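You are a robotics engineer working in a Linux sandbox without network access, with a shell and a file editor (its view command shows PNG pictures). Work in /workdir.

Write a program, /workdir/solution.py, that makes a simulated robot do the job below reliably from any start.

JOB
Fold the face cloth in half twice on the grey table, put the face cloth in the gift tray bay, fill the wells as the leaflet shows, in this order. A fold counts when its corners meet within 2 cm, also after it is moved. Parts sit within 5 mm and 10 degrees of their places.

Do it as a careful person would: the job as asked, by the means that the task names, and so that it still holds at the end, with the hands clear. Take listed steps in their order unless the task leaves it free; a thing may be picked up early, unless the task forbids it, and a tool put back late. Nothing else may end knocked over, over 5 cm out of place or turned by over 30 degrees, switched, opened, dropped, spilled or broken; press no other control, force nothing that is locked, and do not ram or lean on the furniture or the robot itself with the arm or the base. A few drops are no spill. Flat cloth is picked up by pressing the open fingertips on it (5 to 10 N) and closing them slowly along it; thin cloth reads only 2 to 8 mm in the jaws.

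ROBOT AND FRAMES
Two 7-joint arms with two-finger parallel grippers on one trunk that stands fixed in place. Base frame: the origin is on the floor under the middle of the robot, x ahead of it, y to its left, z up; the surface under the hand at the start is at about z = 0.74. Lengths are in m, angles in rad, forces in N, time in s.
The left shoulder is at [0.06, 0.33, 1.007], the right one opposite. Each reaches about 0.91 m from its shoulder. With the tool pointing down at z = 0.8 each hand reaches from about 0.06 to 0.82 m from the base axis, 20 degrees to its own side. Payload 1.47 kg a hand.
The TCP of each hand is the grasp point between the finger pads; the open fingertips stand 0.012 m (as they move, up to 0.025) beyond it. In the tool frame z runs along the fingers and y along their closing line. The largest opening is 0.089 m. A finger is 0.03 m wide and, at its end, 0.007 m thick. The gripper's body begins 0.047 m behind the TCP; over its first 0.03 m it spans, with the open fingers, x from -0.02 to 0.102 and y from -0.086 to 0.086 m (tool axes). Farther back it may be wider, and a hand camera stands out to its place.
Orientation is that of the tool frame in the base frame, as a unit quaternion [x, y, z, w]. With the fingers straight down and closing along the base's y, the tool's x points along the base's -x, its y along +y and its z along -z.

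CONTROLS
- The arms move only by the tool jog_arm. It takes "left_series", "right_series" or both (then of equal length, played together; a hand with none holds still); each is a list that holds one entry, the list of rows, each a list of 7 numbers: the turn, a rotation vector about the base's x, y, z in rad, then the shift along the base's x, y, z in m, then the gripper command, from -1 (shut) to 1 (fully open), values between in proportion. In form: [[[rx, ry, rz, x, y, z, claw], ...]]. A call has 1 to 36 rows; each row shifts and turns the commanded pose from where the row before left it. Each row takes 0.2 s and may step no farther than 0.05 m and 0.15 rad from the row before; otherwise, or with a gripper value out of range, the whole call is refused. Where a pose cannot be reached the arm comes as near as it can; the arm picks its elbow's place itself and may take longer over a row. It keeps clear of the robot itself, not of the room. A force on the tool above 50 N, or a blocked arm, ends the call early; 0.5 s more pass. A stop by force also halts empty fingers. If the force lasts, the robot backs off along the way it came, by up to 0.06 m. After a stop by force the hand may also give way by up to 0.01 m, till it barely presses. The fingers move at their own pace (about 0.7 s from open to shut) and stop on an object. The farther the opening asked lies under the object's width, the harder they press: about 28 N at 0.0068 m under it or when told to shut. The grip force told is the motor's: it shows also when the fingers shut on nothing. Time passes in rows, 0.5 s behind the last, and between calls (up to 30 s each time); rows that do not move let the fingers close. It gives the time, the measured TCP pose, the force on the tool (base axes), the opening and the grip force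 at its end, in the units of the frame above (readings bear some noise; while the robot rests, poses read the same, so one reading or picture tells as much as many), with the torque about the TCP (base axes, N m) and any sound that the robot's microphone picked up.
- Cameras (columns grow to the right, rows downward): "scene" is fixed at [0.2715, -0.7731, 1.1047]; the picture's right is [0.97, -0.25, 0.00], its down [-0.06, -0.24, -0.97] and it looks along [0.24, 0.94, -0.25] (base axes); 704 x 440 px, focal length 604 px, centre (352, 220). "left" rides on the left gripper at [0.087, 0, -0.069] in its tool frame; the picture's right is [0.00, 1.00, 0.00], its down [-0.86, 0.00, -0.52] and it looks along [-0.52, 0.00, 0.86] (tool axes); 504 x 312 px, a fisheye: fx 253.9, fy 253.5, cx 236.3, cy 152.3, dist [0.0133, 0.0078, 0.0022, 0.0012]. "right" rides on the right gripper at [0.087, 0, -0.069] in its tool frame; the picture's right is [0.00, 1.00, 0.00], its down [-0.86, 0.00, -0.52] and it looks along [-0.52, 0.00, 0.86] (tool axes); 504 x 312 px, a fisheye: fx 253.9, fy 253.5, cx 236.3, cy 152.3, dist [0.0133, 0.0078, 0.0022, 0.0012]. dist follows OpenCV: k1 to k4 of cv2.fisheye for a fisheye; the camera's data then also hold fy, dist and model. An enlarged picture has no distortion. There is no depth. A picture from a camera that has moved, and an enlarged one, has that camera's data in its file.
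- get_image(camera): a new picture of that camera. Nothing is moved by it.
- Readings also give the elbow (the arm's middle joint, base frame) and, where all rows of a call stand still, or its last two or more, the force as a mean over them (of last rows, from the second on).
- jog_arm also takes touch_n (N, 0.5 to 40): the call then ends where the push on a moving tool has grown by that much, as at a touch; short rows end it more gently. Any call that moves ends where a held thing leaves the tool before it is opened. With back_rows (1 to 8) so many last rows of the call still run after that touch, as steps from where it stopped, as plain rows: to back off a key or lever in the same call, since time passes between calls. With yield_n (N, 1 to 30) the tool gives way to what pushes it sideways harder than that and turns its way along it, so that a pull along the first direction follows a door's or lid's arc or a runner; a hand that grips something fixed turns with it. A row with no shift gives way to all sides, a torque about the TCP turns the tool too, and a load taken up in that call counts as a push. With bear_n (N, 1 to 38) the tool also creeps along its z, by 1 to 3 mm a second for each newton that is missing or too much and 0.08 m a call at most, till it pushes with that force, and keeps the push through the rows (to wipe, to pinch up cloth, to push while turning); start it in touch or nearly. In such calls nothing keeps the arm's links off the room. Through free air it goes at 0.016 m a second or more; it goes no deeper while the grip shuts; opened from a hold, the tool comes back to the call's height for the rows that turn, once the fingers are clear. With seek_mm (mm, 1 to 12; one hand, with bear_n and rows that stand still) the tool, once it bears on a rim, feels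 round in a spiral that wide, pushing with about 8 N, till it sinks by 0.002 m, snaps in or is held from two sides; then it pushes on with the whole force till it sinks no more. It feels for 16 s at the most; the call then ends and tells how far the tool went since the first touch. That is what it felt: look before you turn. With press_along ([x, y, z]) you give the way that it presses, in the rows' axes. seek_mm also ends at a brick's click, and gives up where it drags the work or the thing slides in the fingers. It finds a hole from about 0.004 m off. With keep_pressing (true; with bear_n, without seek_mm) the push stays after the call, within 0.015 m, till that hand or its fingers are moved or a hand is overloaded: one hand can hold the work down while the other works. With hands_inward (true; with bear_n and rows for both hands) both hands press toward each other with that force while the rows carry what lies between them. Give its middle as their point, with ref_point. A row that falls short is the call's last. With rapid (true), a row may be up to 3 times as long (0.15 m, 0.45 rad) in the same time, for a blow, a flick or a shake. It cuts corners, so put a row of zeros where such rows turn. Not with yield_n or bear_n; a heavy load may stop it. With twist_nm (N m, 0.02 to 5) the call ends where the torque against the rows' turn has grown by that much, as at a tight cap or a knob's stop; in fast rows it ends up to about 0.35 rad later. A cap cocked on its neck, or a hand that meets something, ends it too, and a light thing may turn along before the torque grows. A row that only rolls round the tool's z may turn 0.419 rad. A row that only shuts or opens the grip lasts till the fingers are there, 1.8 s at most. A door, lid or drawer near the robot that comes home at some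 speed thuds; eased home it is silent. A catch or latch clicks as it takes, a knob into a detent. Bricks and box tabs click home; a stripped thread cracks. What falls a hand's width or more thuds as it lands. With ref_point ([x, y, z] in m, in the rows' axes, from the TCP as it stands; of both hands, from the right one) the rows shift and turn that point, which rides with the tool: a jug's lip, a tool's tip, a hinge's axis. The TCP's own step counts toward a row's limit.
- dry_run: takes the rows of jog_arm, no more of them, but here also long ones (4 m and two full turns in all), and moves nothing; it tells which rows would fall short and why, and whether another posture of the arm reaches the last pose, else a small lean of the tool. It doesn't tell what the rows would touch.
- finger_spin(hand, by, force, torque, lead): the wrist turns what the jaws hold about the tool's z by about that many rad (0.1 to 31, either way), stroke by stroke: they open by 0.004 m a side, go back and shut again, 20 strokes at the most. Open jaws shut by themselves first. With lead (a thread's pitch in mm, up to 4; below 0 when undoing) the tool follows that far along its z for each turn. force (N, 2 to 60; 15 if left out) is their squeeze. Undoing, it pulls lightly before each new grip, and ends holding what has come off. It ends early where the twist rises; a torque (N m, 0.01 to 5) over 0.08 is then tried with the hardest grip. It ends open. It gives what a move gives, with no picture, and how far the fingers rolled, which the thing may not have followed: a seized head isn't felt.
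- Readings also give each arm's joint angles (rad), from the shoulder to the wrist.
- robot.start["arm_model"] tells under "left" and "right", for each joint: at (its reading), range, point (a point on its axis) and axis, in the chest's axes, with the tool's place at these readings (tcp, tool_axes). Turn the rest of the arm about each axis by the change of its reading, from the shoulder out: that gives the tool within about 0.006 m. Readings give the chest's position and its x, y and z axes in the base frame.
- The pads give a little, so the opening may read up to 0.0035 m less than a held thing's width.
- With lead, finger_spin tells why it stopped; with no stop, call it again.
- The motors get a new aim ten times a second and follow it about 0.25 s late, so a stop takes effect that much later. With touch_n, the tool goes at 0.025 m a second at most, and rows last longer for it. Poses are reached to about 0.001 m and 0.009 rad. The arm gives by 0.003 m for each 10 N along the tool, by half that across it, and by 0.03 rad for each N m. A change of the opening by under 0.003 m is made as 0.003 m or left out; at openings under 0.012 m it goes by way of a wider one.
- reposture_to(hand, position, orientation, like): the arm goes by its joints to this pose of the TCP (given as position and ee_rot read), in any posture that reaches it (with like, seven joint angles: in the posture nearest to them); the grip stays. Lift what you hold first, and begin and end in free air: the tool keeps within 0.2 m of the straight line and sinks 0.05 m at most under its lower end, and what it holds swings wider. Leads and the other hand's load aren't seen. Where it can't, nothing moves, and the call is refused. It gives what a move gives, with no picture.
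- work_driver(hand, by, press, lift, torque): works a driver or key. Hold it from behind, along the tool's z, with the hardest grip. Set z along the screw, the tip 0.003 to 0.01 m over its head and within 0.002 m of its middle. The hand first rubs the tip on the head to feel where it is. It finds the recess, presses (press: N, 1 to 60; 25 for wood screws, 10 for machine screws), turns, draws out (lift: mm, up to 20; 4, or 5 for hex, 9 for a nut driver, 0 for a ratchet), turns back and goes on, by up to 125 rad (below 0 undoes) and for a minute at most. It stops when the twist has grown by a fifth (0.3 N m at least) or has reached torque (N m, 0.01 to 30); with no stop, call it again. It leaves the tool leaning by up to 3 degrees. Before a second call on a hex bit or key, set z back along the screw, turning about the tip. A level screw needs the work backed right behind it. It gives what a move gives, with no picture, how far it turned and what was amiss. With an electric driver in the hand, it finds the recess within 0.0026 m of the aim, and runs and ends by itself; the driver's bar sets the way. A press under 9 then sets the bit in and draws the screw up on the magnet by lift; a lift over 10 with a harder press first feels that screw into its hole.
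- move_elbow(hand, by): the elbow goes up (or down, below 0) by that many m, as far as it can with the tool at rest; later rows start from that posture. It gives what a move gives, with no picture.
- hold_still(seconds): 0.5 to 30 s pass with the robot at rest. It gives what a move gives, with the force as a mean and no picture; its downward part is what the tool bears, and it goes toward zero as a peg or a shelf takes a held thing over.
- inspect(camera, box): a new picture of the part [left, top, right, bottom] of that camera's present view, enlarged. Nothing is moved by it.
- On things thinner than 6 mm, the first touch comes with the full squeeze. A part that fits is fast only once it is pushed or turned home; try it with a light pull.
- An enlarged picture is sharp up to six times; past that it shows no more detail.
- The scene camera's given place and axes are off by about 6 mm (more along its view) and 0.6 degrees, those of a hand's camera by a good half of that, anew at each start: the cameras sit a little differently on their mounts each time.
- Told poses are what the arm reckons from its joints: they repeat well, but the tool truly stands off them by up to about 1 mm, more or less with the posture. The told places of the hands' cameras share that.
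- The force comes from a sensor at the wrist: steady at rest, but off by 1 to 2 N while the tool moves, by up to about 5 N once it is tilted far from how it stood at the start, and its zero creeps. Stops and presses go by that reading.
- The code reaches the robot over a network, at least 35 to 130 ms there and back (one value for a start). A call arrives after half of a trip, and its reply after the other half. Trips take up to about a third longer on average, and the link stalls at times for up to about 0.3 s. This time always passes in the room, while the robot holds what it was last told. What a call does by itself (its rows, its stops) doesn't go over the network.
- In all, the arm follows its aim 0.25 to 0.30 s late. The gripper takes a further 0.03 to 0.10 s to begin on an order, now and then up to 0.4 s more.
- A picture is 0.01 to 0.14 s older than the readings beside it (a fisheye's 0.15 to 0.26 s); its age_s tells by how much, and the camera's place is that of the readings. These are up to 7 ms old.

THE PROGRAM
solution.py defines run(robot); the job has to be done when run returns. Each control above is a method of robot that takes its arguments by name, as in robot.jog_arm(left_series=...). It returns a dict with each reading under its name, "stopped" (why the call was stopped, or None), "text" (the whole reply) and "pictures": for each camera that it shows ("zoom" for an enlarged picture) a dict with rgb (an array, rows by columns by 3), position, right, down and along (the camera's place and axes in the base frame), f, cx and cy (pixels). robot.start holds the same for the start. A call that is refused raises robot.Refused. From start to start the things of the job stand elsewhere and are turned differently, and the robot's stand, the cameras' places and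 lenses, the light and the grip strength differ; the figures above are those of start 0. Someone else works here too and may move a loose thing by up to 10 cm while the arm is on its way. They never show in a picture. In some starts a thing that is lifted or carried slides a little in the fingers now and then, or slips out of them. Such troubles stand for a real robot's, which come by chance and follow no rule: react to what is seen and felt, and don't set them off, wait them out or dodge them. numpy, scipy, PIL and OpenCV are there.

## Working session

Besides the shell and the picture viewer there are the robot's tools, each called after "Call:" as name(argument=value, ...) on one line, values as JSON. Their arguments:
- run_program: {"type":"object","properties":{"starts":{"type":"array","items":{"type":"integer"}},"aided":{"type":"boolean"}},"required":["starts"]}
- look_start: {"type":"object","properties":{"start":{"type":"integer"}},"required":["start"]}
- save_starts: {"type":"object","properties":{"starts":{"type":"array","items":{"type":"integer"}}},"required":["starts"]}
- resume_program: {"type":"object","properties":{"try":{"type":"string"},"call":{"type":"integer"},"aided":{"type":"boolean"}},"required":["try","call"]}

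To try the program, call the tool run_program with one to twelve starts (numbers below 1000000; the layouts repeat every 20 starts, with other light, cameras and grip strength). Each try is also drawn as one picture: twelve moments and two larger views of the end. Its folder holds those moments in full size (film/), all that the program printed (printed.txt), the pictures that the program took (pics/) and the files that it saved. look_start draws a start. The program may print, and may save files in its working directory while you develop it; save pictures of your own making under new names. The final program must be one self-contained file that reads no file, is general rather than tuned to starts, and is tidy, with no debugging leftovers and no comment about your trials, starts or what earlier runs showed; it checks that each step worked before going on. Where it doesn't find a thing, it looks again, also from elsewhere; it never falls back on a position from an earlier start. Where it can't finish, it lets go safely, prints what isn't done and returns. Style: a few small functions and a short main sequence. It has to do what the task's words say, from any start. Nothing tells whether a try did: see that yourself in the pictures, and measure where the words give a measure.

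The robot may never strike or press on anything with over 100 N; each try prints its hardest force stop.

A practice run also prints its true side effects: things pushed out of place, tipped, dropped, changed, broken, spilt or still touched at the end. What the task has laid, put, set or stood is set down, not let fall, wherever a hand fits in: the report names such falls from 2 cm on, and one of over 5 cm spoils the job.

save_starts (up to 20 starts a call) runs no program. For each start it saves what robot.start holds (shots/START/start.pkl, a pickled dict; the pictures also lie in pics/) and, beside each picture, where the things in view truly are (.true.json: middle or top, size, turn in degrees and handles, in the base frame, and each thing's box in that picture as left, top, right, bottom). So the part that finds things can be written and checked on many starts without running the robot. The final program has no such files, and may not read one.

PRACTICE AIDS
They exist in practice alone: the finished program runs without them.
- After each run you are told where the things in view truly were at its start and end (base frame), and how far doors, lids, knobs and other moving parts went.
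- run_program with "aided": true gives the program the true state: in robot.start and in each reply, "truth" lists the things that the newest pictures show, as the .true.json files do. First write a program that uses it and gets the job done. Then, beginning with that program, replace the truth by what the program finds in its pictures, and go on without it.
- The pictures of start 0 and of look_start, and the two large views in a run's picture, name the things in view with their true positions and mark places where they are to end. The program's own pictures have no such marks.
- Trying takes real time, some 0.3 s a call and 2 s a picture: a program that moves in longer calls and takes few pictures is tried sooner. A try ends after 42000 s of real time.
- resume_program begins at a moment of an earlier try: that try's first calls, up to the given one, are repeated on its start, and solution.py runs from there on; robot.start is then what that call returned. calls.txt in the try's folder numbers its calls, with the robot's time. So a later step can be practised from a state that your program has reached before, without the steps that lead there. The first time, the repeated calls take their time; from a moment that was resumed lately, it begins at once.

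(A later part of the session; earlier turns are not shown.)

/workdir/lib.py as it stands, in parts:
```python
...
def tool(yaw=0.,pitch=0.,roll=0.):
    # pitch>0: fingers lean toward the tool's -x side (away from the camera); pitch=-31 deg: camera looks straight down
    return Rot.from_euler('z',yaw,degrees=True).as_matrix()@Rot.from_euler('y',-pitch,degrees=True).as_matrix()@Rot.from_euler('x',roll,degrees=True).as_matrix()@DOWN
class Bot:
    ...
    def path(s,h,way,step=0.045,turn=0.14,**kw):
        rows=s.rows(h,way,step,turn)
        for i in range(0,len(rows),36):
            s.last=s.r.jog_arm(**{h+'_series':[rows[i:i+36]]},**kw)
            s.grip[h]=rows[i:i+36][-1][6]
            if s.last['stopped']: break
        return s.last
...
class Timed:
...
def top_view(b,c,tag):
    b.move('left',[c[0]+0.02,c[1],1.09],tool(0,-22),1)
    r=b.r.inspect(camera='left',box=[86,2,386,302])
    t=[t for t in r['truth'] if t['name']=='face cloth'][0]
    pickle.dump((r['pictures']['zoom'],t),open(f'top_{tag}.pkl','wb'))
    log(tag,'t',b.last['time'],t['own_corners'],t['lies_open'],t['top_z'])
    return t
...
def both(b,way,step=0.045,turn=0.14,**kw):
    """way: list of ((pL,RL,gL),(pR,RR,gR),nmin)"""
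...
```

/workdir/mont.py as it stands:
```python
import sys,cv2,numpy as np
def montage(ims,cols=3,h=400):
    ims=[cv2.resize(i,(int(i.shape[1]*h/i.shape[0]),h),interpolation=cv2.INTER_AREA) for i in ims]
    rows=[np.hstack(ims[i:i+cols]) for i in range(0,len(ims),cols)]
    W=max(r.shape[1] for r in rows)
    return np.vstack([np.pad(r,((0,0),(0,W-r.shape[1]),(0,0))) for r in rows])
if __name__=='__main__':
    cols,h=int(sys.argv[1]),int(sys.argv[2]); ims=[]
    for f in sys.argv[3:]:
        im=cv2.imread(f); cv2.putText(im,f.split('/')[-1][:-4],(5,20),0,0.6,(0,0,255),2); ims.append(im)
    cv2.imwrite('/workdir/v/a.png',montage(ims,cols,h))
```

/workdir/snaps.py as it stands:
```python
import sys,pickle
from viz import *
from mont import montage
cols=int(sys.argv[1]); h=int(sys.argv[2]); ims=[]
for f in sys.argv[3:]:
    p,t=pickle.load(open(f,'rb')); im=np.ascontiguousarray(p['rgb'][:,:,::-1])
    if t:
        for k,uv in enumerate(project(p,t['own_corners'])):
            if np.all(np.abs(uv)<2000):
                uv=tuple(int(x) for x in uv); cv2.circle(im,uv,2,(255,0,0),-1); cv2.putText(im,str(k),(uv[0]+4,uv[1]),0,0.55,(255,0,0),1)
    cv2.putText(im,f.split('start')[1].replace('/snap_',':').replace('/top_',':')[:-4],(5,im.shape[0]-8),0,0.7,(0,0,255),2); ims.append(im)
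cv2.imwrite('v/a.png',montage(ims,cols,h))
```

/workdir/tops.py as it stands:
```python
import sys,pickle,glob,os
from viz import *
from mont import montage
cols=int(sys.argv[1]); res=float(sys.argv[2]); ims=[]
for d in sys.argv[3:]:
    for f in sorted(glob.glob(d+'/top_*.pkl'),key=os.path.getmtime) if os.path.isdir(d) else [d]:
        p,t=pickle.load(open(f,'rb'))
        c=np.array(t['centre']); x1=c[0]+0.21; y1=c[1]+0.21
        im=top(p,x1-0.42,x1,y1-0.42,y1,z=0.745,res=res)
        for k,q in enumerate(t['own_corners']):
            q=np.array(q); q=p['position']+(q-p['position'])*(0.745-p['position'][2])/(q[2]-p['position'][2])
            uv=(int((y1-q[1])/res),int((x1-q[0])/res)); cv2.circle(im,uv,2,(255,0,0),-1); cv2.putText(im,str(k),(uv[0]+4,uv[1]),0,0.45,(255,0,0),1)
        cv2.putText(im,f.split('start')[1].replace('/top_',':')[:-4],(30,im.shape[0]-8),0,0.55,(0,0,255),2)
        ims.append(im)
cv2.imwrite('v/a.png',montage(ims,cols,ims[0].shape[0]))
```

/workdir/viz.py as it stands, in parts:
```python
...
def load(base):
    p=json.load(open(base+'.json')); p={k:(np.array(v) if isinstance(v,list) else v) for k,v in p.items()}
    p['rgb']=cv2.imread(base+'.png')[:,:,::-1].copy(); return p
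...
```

Call:
resume_program(try="008_start52", call=26, aided=true)

```text
start 52: the program ran to its end; ended at 61 s after 10 calls; force stops 0; side effects: none; picture: runs/012_start52/film.png
truly, at the start (base frame, m): face cloth middle [0.56, 0.234, 0.76], its own corners [[0.576, 0.307, 0.743], [0.504, 0.244, 0.743], [0.536, 0.093, 0.743], [0.662, 0.294, 0.744]], 36% lying open; grey table top [0.709, 0.211, 0.74], turned -90.0 degrees; gift tray bay top [0.626, -0.009, 0.744], turned -90.0 degrees; yellow guest soap middle [0.473, 0.093, 0.752], turned 48.0 degrees; orange guest soap middle [0.435, -0.038, 0.752], turned 85.0 degrees; red guest soap middle [0.399, 0.079, 0.752], turned 90.0 degrees; purple guest soap middle [0.446, 0.02, 0.752], turned 174.0 degrees; blue guest soap middle [0.392, -0.149, 0.752], turned -87.0 degrees; green guest soap middle [0.478, -0.152, 0.752], turned 115.0 degrees; bath oil vial middle [0.363, -0.008, 0.774], turned 147.0 degrees; bath oil vial middle [0.445, -0.232, 0.774], turned -108.0 degrees; lip balm stick middle [0.351, 0.077, 0.772], turned -33.0 degrees; lip balm stick middle [0.378, -0.235, 0.772], turned -155.0 degrees; lip balm stick middle [0.362, -0.101, 0.772], turned 166.0 degrees; yellow soap strip middle [0.599, -0.336, 0.747], turned -1.0 degrees; purple soap strip middle [0.599, -0.38, 0.747], turned 0.0 degrees
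truly, at the end (base frame, m): face cloth middle [0.45, 0.378, 0.752], its own corners [[0.517, 0.318, 0.746], [0.513, 0.305, 0.746], [0.528, 0.326, 0.749], [0.51, 0.328, 0.743]], 28% lying open; grey table top [0.709, 0.211, 0.74], turned -90.0 degrees; gift tray bay top [0.626, -0.009, 0.744], turned -90.0 degrees; yellow guest soap middle [0.473, 0.093, 0.752], turned 48.0 degrees; orange guest soap middle [0.435, -0.038, 0.752], turned 85.0 degrees; red guest soap middle [0.399, 0.079, 0.752], turned 90.0 degrees; purple guest soap middle [0.446, 0.02, 0.752], turned 174.0 degrees; blue guest soap middle [0.392, -0.149, 0.752], turned -87.0 degrees; green guest soap middle [0.478, -0.152, 0.752], turned 115.0 degrees; bath oil vial middle [0.363, -0.008, 0.774], turned 147.0 degrees; bath oil vial middle [0.445, -0.232, 0.774], turned -108.0 degrees; lip balm stick middle [0.351, 0.077, 0.772], turned -33.0 degrees; lip balm stick middle [0.378, -0.235, 0.772], turned -155.0 degrees; lip balm stick middle [0.362, -0.101, 0.772], turned 166.0 degrees; gift tray middle [0.626, -0.087, 0.752], turned -90.0 degrees; yellow soap strip middle [0.599, -0.336, 0.747], turned -1.0 degrees
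```

```bash
cd /workdir; for s in 009 010 011 012; do echo == $s; cut -c1-150 runs/${s}_start52/log.txt; head -1 runs/${s}_start52/timing.txt;  tail -1 runs/${s}_start52/timing.txt; done; python3 tops.py 4 0.0013 runs/0{09,10,11,12}_start52/top_4.pkl; cp v/a.png v/b.png; python3 snaps.py 4 324 runs/0{09,12}_start52/snap_{hang,laid}.pkl; python3 -c "
import cv2,numpy as np
a=cv2.imread('v/a.png');b=cv2.imread('v/b.png');a=cv2.resize(a,(b.shape[1],a.shape[0]*b.shape[1]//a.shape[1]));cv2.imwrite('v/a.png',np.vstack([b,a]))"
```

```text
== 009
variant 1
  touch t=49.6 p=[0.4559, 0.3466, 0.7706] F=[0.4, 0.2, 2.7] w=0.05 gf=0.1 stop
  bear t=50.8 p=[0.4559, 0.3466, 0.7695] F=[-0.3, 0.2, 6.1] w=0.05 gf=0.2 stop=None
  shut t=54.1 p=[0.456, 0.3462, 0.7718] F=[0.3, 0.8, 6.8] w=0.0096 gf=27.6 stop=None
t=55.9 p=[0.453, 0.3466, 0.9232] F=[-0.1, -0.1, -0.4] w=0.0092 gf=27.3 stop=None
hang t 55.9 [[0.516, 0.364, 0.771], [0.511, 0.354, 0.77], [0.534, 0.343, 0.799], [0.508, 0.374, 0.775]] 0.09 0.916
laid t 58.9 [[0.522, 0.339, 0.746], [0.518, 0.326, 0.746], [0.532, 0.348, 0.751], [0.517, 0.352, 0.743]] 0.26 0.78
4 t 63.2 [[0.522, 0.32, 0.745], [0.519, 0.307, 0.746], [0.533, 0.328, 0.75], [0.518, 0.332, 0.743]] 0.28 0.77
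jog_arm real 8.2 sim 48.2 at 48.2 wall 04:00:52
inspect real 1.2 sim 0.0 at 63.2 wall 04:04:27
== 010
variant 2
  touch t=49.5 p=[0.4561, 0.3468, 0.7684] F=[0.3, 0.7, 2.5] w=0.0604 gf=0.3 st
  bear t=50.7 p=[0.4562, 0.3464, 0.7661] F=[-2.5, -0.3, 11.7] w=0.0616 gf=2.9 stop=None
  shut t=53.1 p=[0.4583, 0.3474, 0.7707] F=[0.2, 0.8, 11.9] w=0.0096 gf=27.6 stop=None
t=54.9 p=[0.451, 0.3455, 0.9204] F=[0.1, 0.4, -0.2] w=0.0092 gf=26.7 stop=None
hang t 54.9 [[0.504, 0.353, 0.776], [0.496, 0.347, 0.768], [0.515, 0.328, 0.788], [0.501, 0.362, 0.781]] 0.1 0.923
laid t 58.0 [[0.505, 0.341, 0.743], [0.498, 0.322, 0.743], [0.514, 0.338, 0.745], [0.509, 0.373, 0.743]] 0.25 0.785
4 t 61.5 [[0.508, 0.323, 0.743], [0.501, 0.304, 0.743], [0.516, 0.32, 0.745], [0.511, 0.355, 0.743]] 0.29 0.77
jog_arm real 8.0 sim 48.2 at 48.2 wall 04:05:15
inspect real 1.9 sim 0.0 at 61.5 wall 04:08:30
== 011
variant 3
  touch t=49.7 p=[0.4559, 0.3467, 0.7685] F=[0.3, 0.3, 2.7] w=0.0604 gf=0.0 st
  shut t=52.7 p=[0.4573, 0.347, 0.771] F=[1.1, 0.6, 9.9] w=0.014 gf=26.2 stop=None
t=54.5 p=[0.4517, 0.3467, 0.9209] F=[0.5, 0.4, -0.5] w=0.0132 gf=24.7 stop=None
hang t 54.5 [[0.509, 0.355, 0.778], [0.501, 0.347, 0.768], [0.52, 0.332, 0.788], [0.506, 0.363, 0.781]] 0.09 0.923
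laid t 57.5 [[0.51, 0.34, 0.743], [0.503, 0.321, 0.743], [0.515, 0.335, 0.746], [0.512, 0.363, 0.743]] 0.25 0.784
4 t 61.0 [[0.511, 0.323, 0.743], [0.504, 0.303, 0.743], [0.516, 0.317, 0.746], [0.513, 0.345, 0.743]] 0.28 0.772
jog_arm real 8.0 sim 48.3 at 48.3 wall 04:09:14
inspect real 1.5 sim 0.0 at 61.0 wall 04:11:40
== 012
variant 0
  touch t=49.7 p=[0.4563, 0.3469, 0.7702] F=[-0.5, 0.5, 3.2] w=0.05 gf=0.0 sto
  shut t=52.7 p=[0.4572, 0.3463, 0.7716] F=[0.8, 0.3, 7.1] w=0.0096 gf=27.0 stop=None
t=54.5 p=[0.4524, 0.347, 0.9218] F=[0.4, 0.7, -0.5] w=0.0092 gf=25.7 stop=None
hang t 54.5 [[0.513, 0.365, 0.769], [0.508, 0.359, 0.769], [0.533, 0.343, 0.798], [0.502, 0.375, 0.773]] 0.09 0.915
laid t 57.5 [[0.518, 0.338, 0.746], [0.514, 0.325, 0.747], [0.529, 0.346, 0.75], [0.51, 0.348, 0.743]] 0.26 0.78
4 t 61.3 [[0.517, 0.318, 0.746], [0.513, 0.305, 0.746], [0.528, 0.326, 0.749], [0.51, 0.328, 0.743]] 0.28 0.77
jog_arm real 6.9 sim 48.3 at 48.3 wall 04:12:19
inspect real 1.6 sim 0.0 at 61.3 wall 04:14:59
```

View /workdir/v/a.png

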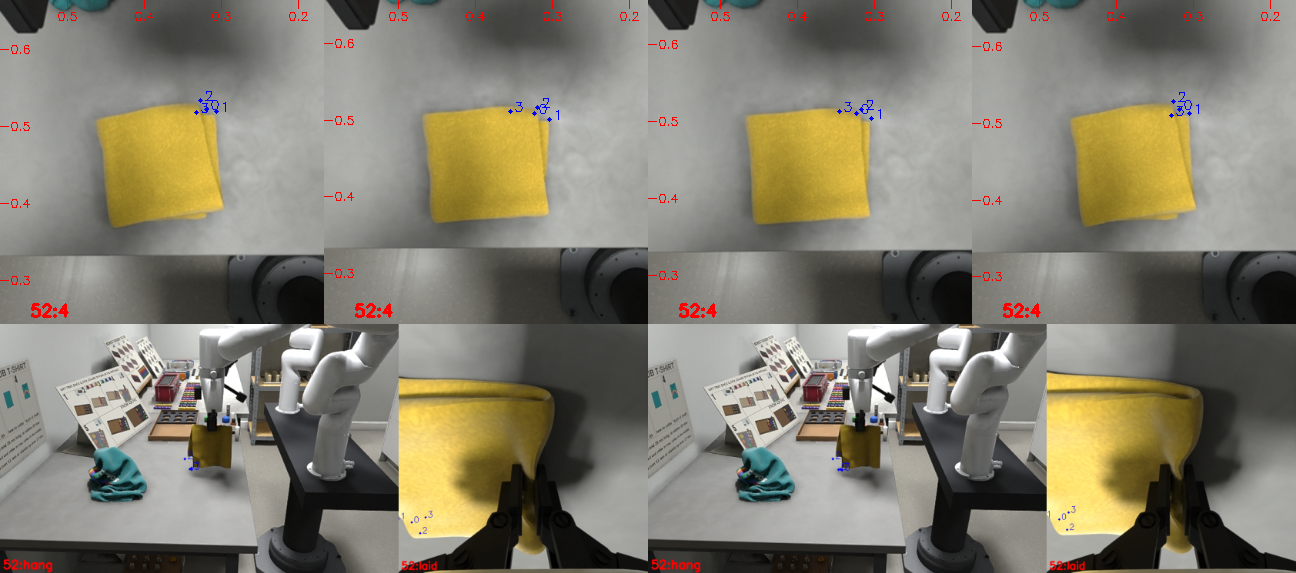

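```bash
cd /workdir
cat > see.py <<'E'
import numpy as np, cv2
def unit(v): v=np.array(v,float); return v/np.linalg.norm(v)
def cross(a,b): return a[0]*b[1]-a[1]*b[0]
def project(pic,P):
    d=np.asarray(P,float)-pic['position']; z=np.maximum(d@pic['along'],1e-6)
    return np.stack([pic['cx']+pic['f']*(d@pic['right'])/z,pic['cy']+pic['f']*(d@pic['down'])/z],-1)
def on_level(pic,uv,z):
    uv=np.asarray(uv,float)
    ray=pic['along']+(uv[...,:1]-pic['cx'])/pic['f']*pic['right']+(uv[...,1:]-pic['cy'])/pic['f']*pic['down']
    return (pic['position']+ray*(z-pic['position'][2])/ray[...,2:])[...,:2]
def balanced(pic):
    rgb=cv2.GaussianBlur(pic['rgb'].astype(np.float32),(0,0),1.0)
    top,low=rgb.max(2),rgb.min(2)
    grey=(top-low<0.3*top)&(top>70)&(top<245)
    cast=np.median(rgb[grey]/rgb[grey].mean(1,keepdims=True),axis=0)
    return rgb/cast
def yellowness(rgb):
    return (np.minimum(rgb[...,0],rgb[...,1]*1.1)-rgb[...,2])/(rgb.max(2)+8)
def resample(c,step=0.001):
    c=np.vstack([c,c[:1]]); s=np.r_[0,np.cumsum(np.linalg.norm(np.diff(c,axis=0),axis=1))]
    t=np.arange(0,s[-1],step); return np.stack([np.interp(t,s,c[:,0]),np.interp(t,s,c[:,1])],1)
def cloth_outline(pic,z=0.744,edge=0.3):
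    y=yellowness(balanced(pic))
    core=cv2.morphologyEx((y>0.52).astype(np.uint8),cv2.MORPH_OPEN,np.ones((3,3)))
    n,lab,st,_=cv2.connectedComponentsWithStats(cv2.dilate(core,np.ones((5,5))))
    if n<2: return None
    near=cv2.dilate((lab==1+np.argmax(st[1:,4])).astype(np.uint8),np.ones((7,7)))
    mask=cv2.morphologyEx(((y>edge)&(near>0)).astype(np.uint8),cv2.MORPH_CLOSE,np.ones((3,3)))
    c=max(cv2.findContours(mask,cv2.RETR_EXTERNAL,cv2.CHAIN_APPROX_NONE)[0],key=cv2.contourArea)[:,0]
    c=on_level(pic,c,z)
    if cv2.contourArea(c.astype(np.float32),True)<0: c=c[::-1]
    from scipy.ndimage import gaussian_filter1d
    return resample(gaussian_filter1d(c,1.2,axis=0,mode='wrap'))
def line(pts):
    m=pts.mean(0); _,s,v=np.linalg.svd(pts-m,full_matrices=False)
    return m,v[0]*np.sign(v[0]@(pts[-1]-pts[0])),s[1]/np.sqrt(len(pts))
def meet(a,u,b,v): return a+u*cross(b-a,v)/cross(u,v)
def find_corners(c,reach=45):
    N=len(c); k=18
    u,v=np.roll(c,-k,0)-c,np.roll(c,k,0)-c
    a=np.degrees(np.arctan2(cross(u.T,v.T),(u*v).sum(1)))%360
    out=[]
    for i in range(N):
        if a[i]<135 and a[i]==a[np.arange(i-15,i+16)%N].min():
            (p,u,e1),(q,v,e2)=(line(c[(i+s*np.arange(6,reach))%N]) for s in(1,-1))
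            angle=np.degrees(np.arctan2(cross(u,v),u@v))%360
            if not 25<angle<150: continue
            tip=meet(p,u,q,v); blunt=np.linalg.norm(c-tip,axis=1).min()
            out.append(dict(at=tip if blunt<0.006 else c[i],i=i,u=u,v=v,inward=unit(u+v),angle=angle,blunt=blunt,rough=max(e1,e2),
               doubt=abs(angle-90)/15+blunt/0.004+max(e1,e2)/0.001))
    return out
E
cat > tsee.py <<'E'
import sys,pickle,glob
from see import *
from viz import top
from mont import montage
ims=[]; res=0.0013
for f in sys.argv[2:]:
    p,t=pickle.load(open(f,'rb')); c=cloth_outline(p); K=find_corners(c)
    m=(c.min(0)+c.max(0))/2; x1,y1=m+0.17
    im=top(p,x1-0.34,x1,y1-0.34,y1,z=0.744,res=res,grid=0)
    px=lambda q:(int(round((y1-q[1])/res)),int(round((x1-q[0])/res)))
    for q in c[::3]: im[min(max(px(q)[1],0),len(im)-1),min(max(px(q)[0],0),len(im)-1)]=(0,0,255)
    T=np.array(t['own_corners'])[:,:2]
    for q in T: cv2.circle(im,px(q),2,(255,0,0),-1)
    for k in K:
        cv2.line(im,px(k['at']),px(k['at']+0.03*k['inward']),(0,120,0),1); cv2.putText(im,f"{k['doubt']:.1f}",px(k['at']+0.02*k['inward']),0,0.45,(0,0,0),1)
    cv2.putText(im,f[5:8]+f.split('start')[1].replace('/top_',':')[:-4],(3,im.shape[0]-4),0,0.45,(0,0,255),1)
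    ims.append(im)
cv2.imwrite('v/a.png',montage(ims,int(sys.argv[1]),ims[0].shape[0]))
E
ls runs/00[4578]*/top_*.pkl | wc -l; python3 tsee.py 5 $(ls runs/004*/top_*.pkl | head -8) $(ls runs/005*/top_*.pkl | awk 'NR%3==0' | head -7) runs/008_start{45,63}/top_{1,3}.pkl runs/008_start52/top_5.pkl
```

```text
90
```

View /workdir/v/a.png

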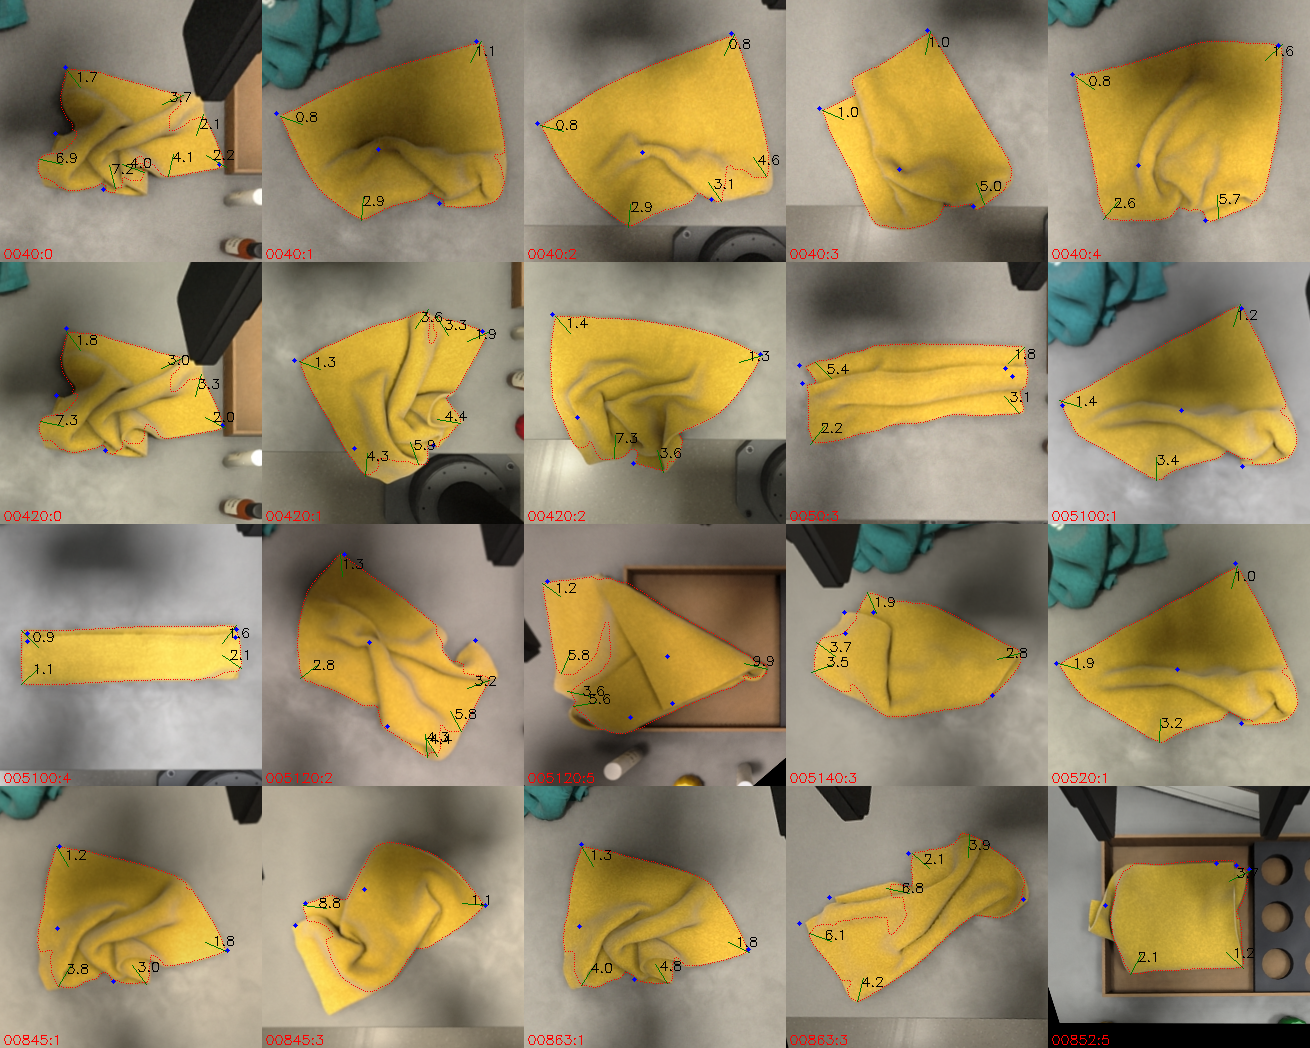

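```bash
cd /workdir; cat > t1.py <<'E'
import pickle,glob
from see import *
from mont import montage
ims=[]
for f in ['runs/004_start0/top_0.pkl','runs/005_start120/top_5.pkl','runs/008_start45/top_3.pkl','runs/008_start52/top_5.pkl']:
    p,t=pickle.load(open(f,'rb')); r=balanced(p); R,G,B=r.transpose(2,0,1)
    sat=(R-B)/(R+10); hue=(G-B)/(R-B+1e-3)
    ims+=[p['rgb'][:,:,::-1].copy(),cv2.applyColorMap(np.clip(sat*255,0,255).astype(np.uint8),cv2.COLORMAP_JET),cv2.applyColorMap(np.clip((hue-0.3)/0.7*255*(sat>0.15),0,255).astype(np.uint8),cv2.COLORMAP_JET)]
    m=sat>0.3; print(np.histogram(hue[m],np.arange(0.3,1.01,0.05))[0])
cv2.imwrite('v/a.png',montage(ims,6,220))
E
python3 t1.py
```

```text
[ 230   47  156 6744 2724   52   24  789 5895 7593   59  100  162    5]
[  356   148  4343 11415 24454  2706   457   651  6734 21293   269   502
   338   121]
[    0     0     0     0     0     0     0   402  4635 13827  1192   844
     3     0]
[    0    10  1942 21933 17497   597   584  1064  2747 28636     0     0
     0     0]
```

View /workdir/v/a.png

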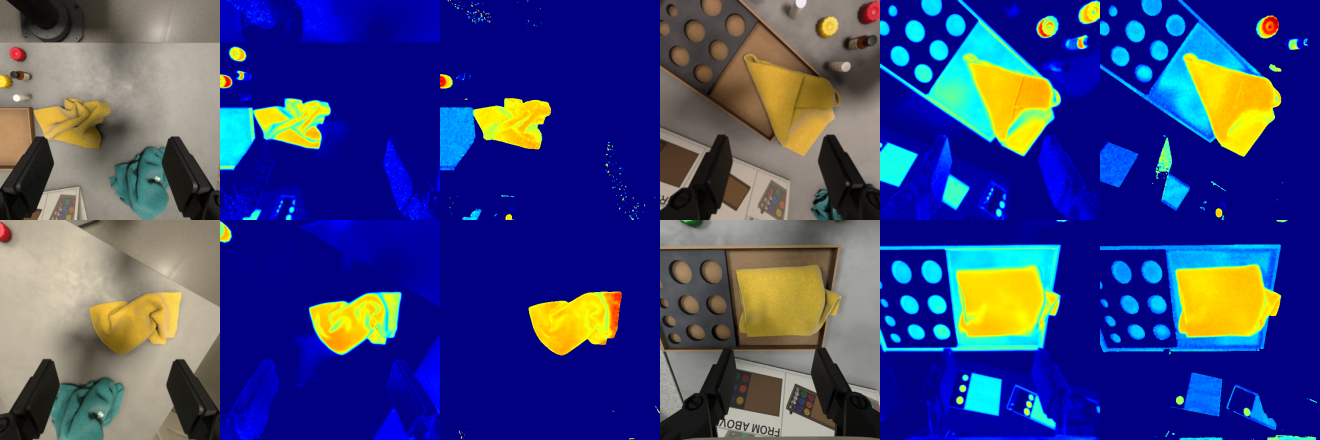

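```bash
cd /workdir; python3 - <<'E'
import re
s=open('see.py').read()
a=s.index('def yellowness'); b=s.index('def resample')
s=s[:a]+'''def yellow(pic):
    R,G,B=np.moveaxis(balanced(pic),2,0)
    return ((R-B>0.28*(R+10))&(G-B>0.62*(R-B))&(G-B<1.15*(R-B))).astype(np.uint8)
'''+s[b:]
a=s.index('    y=yellowness'); b=s.index('    c=max(cv2.findC')
s=s[:a]+'    mask=cv2.morphologyEx(yellow(pic),cv2.MORPH_CLOSE,np.ones((3,3)))\n'+s[b:]
open('see.py','w').write(s)
E
cat >> lib.py <<'E'
def view_pose(xy,yaw,height,pitch=-22,off=9):
    R=tool(yaw,pitch); a=np.radians(31-off); d=R@[-np.sin(a),0,np.cos(a)]
    cam=np.array([*xy,0.74])-d*height/-d[2]
    return cam-R@[0.087,0,-0.069],R
def keep(b,cam,tag,box=(86,2,386,302)):
    r=b.r.inspect(camera=cam,box=list(box)) if box else b.r.get_image(camera=cam)
    pickle.dump((r['pictures']['zoom' if box else cam],r.get('truth'),{k:v for k,v in b.last.items() if k not in('pictures','truth','text')}),open(f'view_{tag}.pkl','wb'))
E
cat > solution.py <<'E'
import sys,os,time
sys.path.insert(0,'/workdir')
from lib import *
def run(robot):
    b=Bot(Timed(robot))
    T={t['name']:t for t in robot.start['truth']}; O=np.array(T['grey table']['top'][:2])
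    P=O+[-0.27,-0.27]
    def go(l,r): both(b,[(l,r),(None,None)],rapid=True,turn=0.3,step=0.08)
    go(([0.33,0.38,1.12],tool(0,0),1),([0.33,-0.08,1.12],tool(0,0),1))
    keep(b,'left','l_survey',None); keep(b,'right','r_survey',None)
    park=([0.33,0.45,1.05],tool(0,0))
    go(park,view_pose(P,0,0.40,-8)); keep(b,'right','r0')
    go(None,view_pose(P,-90,0.30,-22)); keep(b,'right','r1',(56,2,416,310))
    go(None,view_pose(P,-179,0.45,-22)); keep(b,'right','r2')
    go(None,view_pose(O+[-0.083,-0.36],-179,0.30,-22)); keep(b,'right','r_wells',(126,2,346,222))
    go(None,view_pose(O+[0.12,-0.2],-179,0.35,-50)); keep(b,'right','r_leaflet')
    go(view_pose(P+[0,0.05],-20,0.40,-5),([0.2,-0.55,1.05],tool(-179,-10))); keep(b,'left','l0')
    go(view_pose(P+[0,0.05],90,0.33,-35),None); keep(b,'left','l1')
    go(view_pose(P+[0,0.05],179,0.45,-22),None); keep(b,'left','l2')
    go(view_pose(O+[-0.17,0.06],179,0.45,-22),None); keep(b,'left','l_cloth')
E
```

```text
(no output)
```

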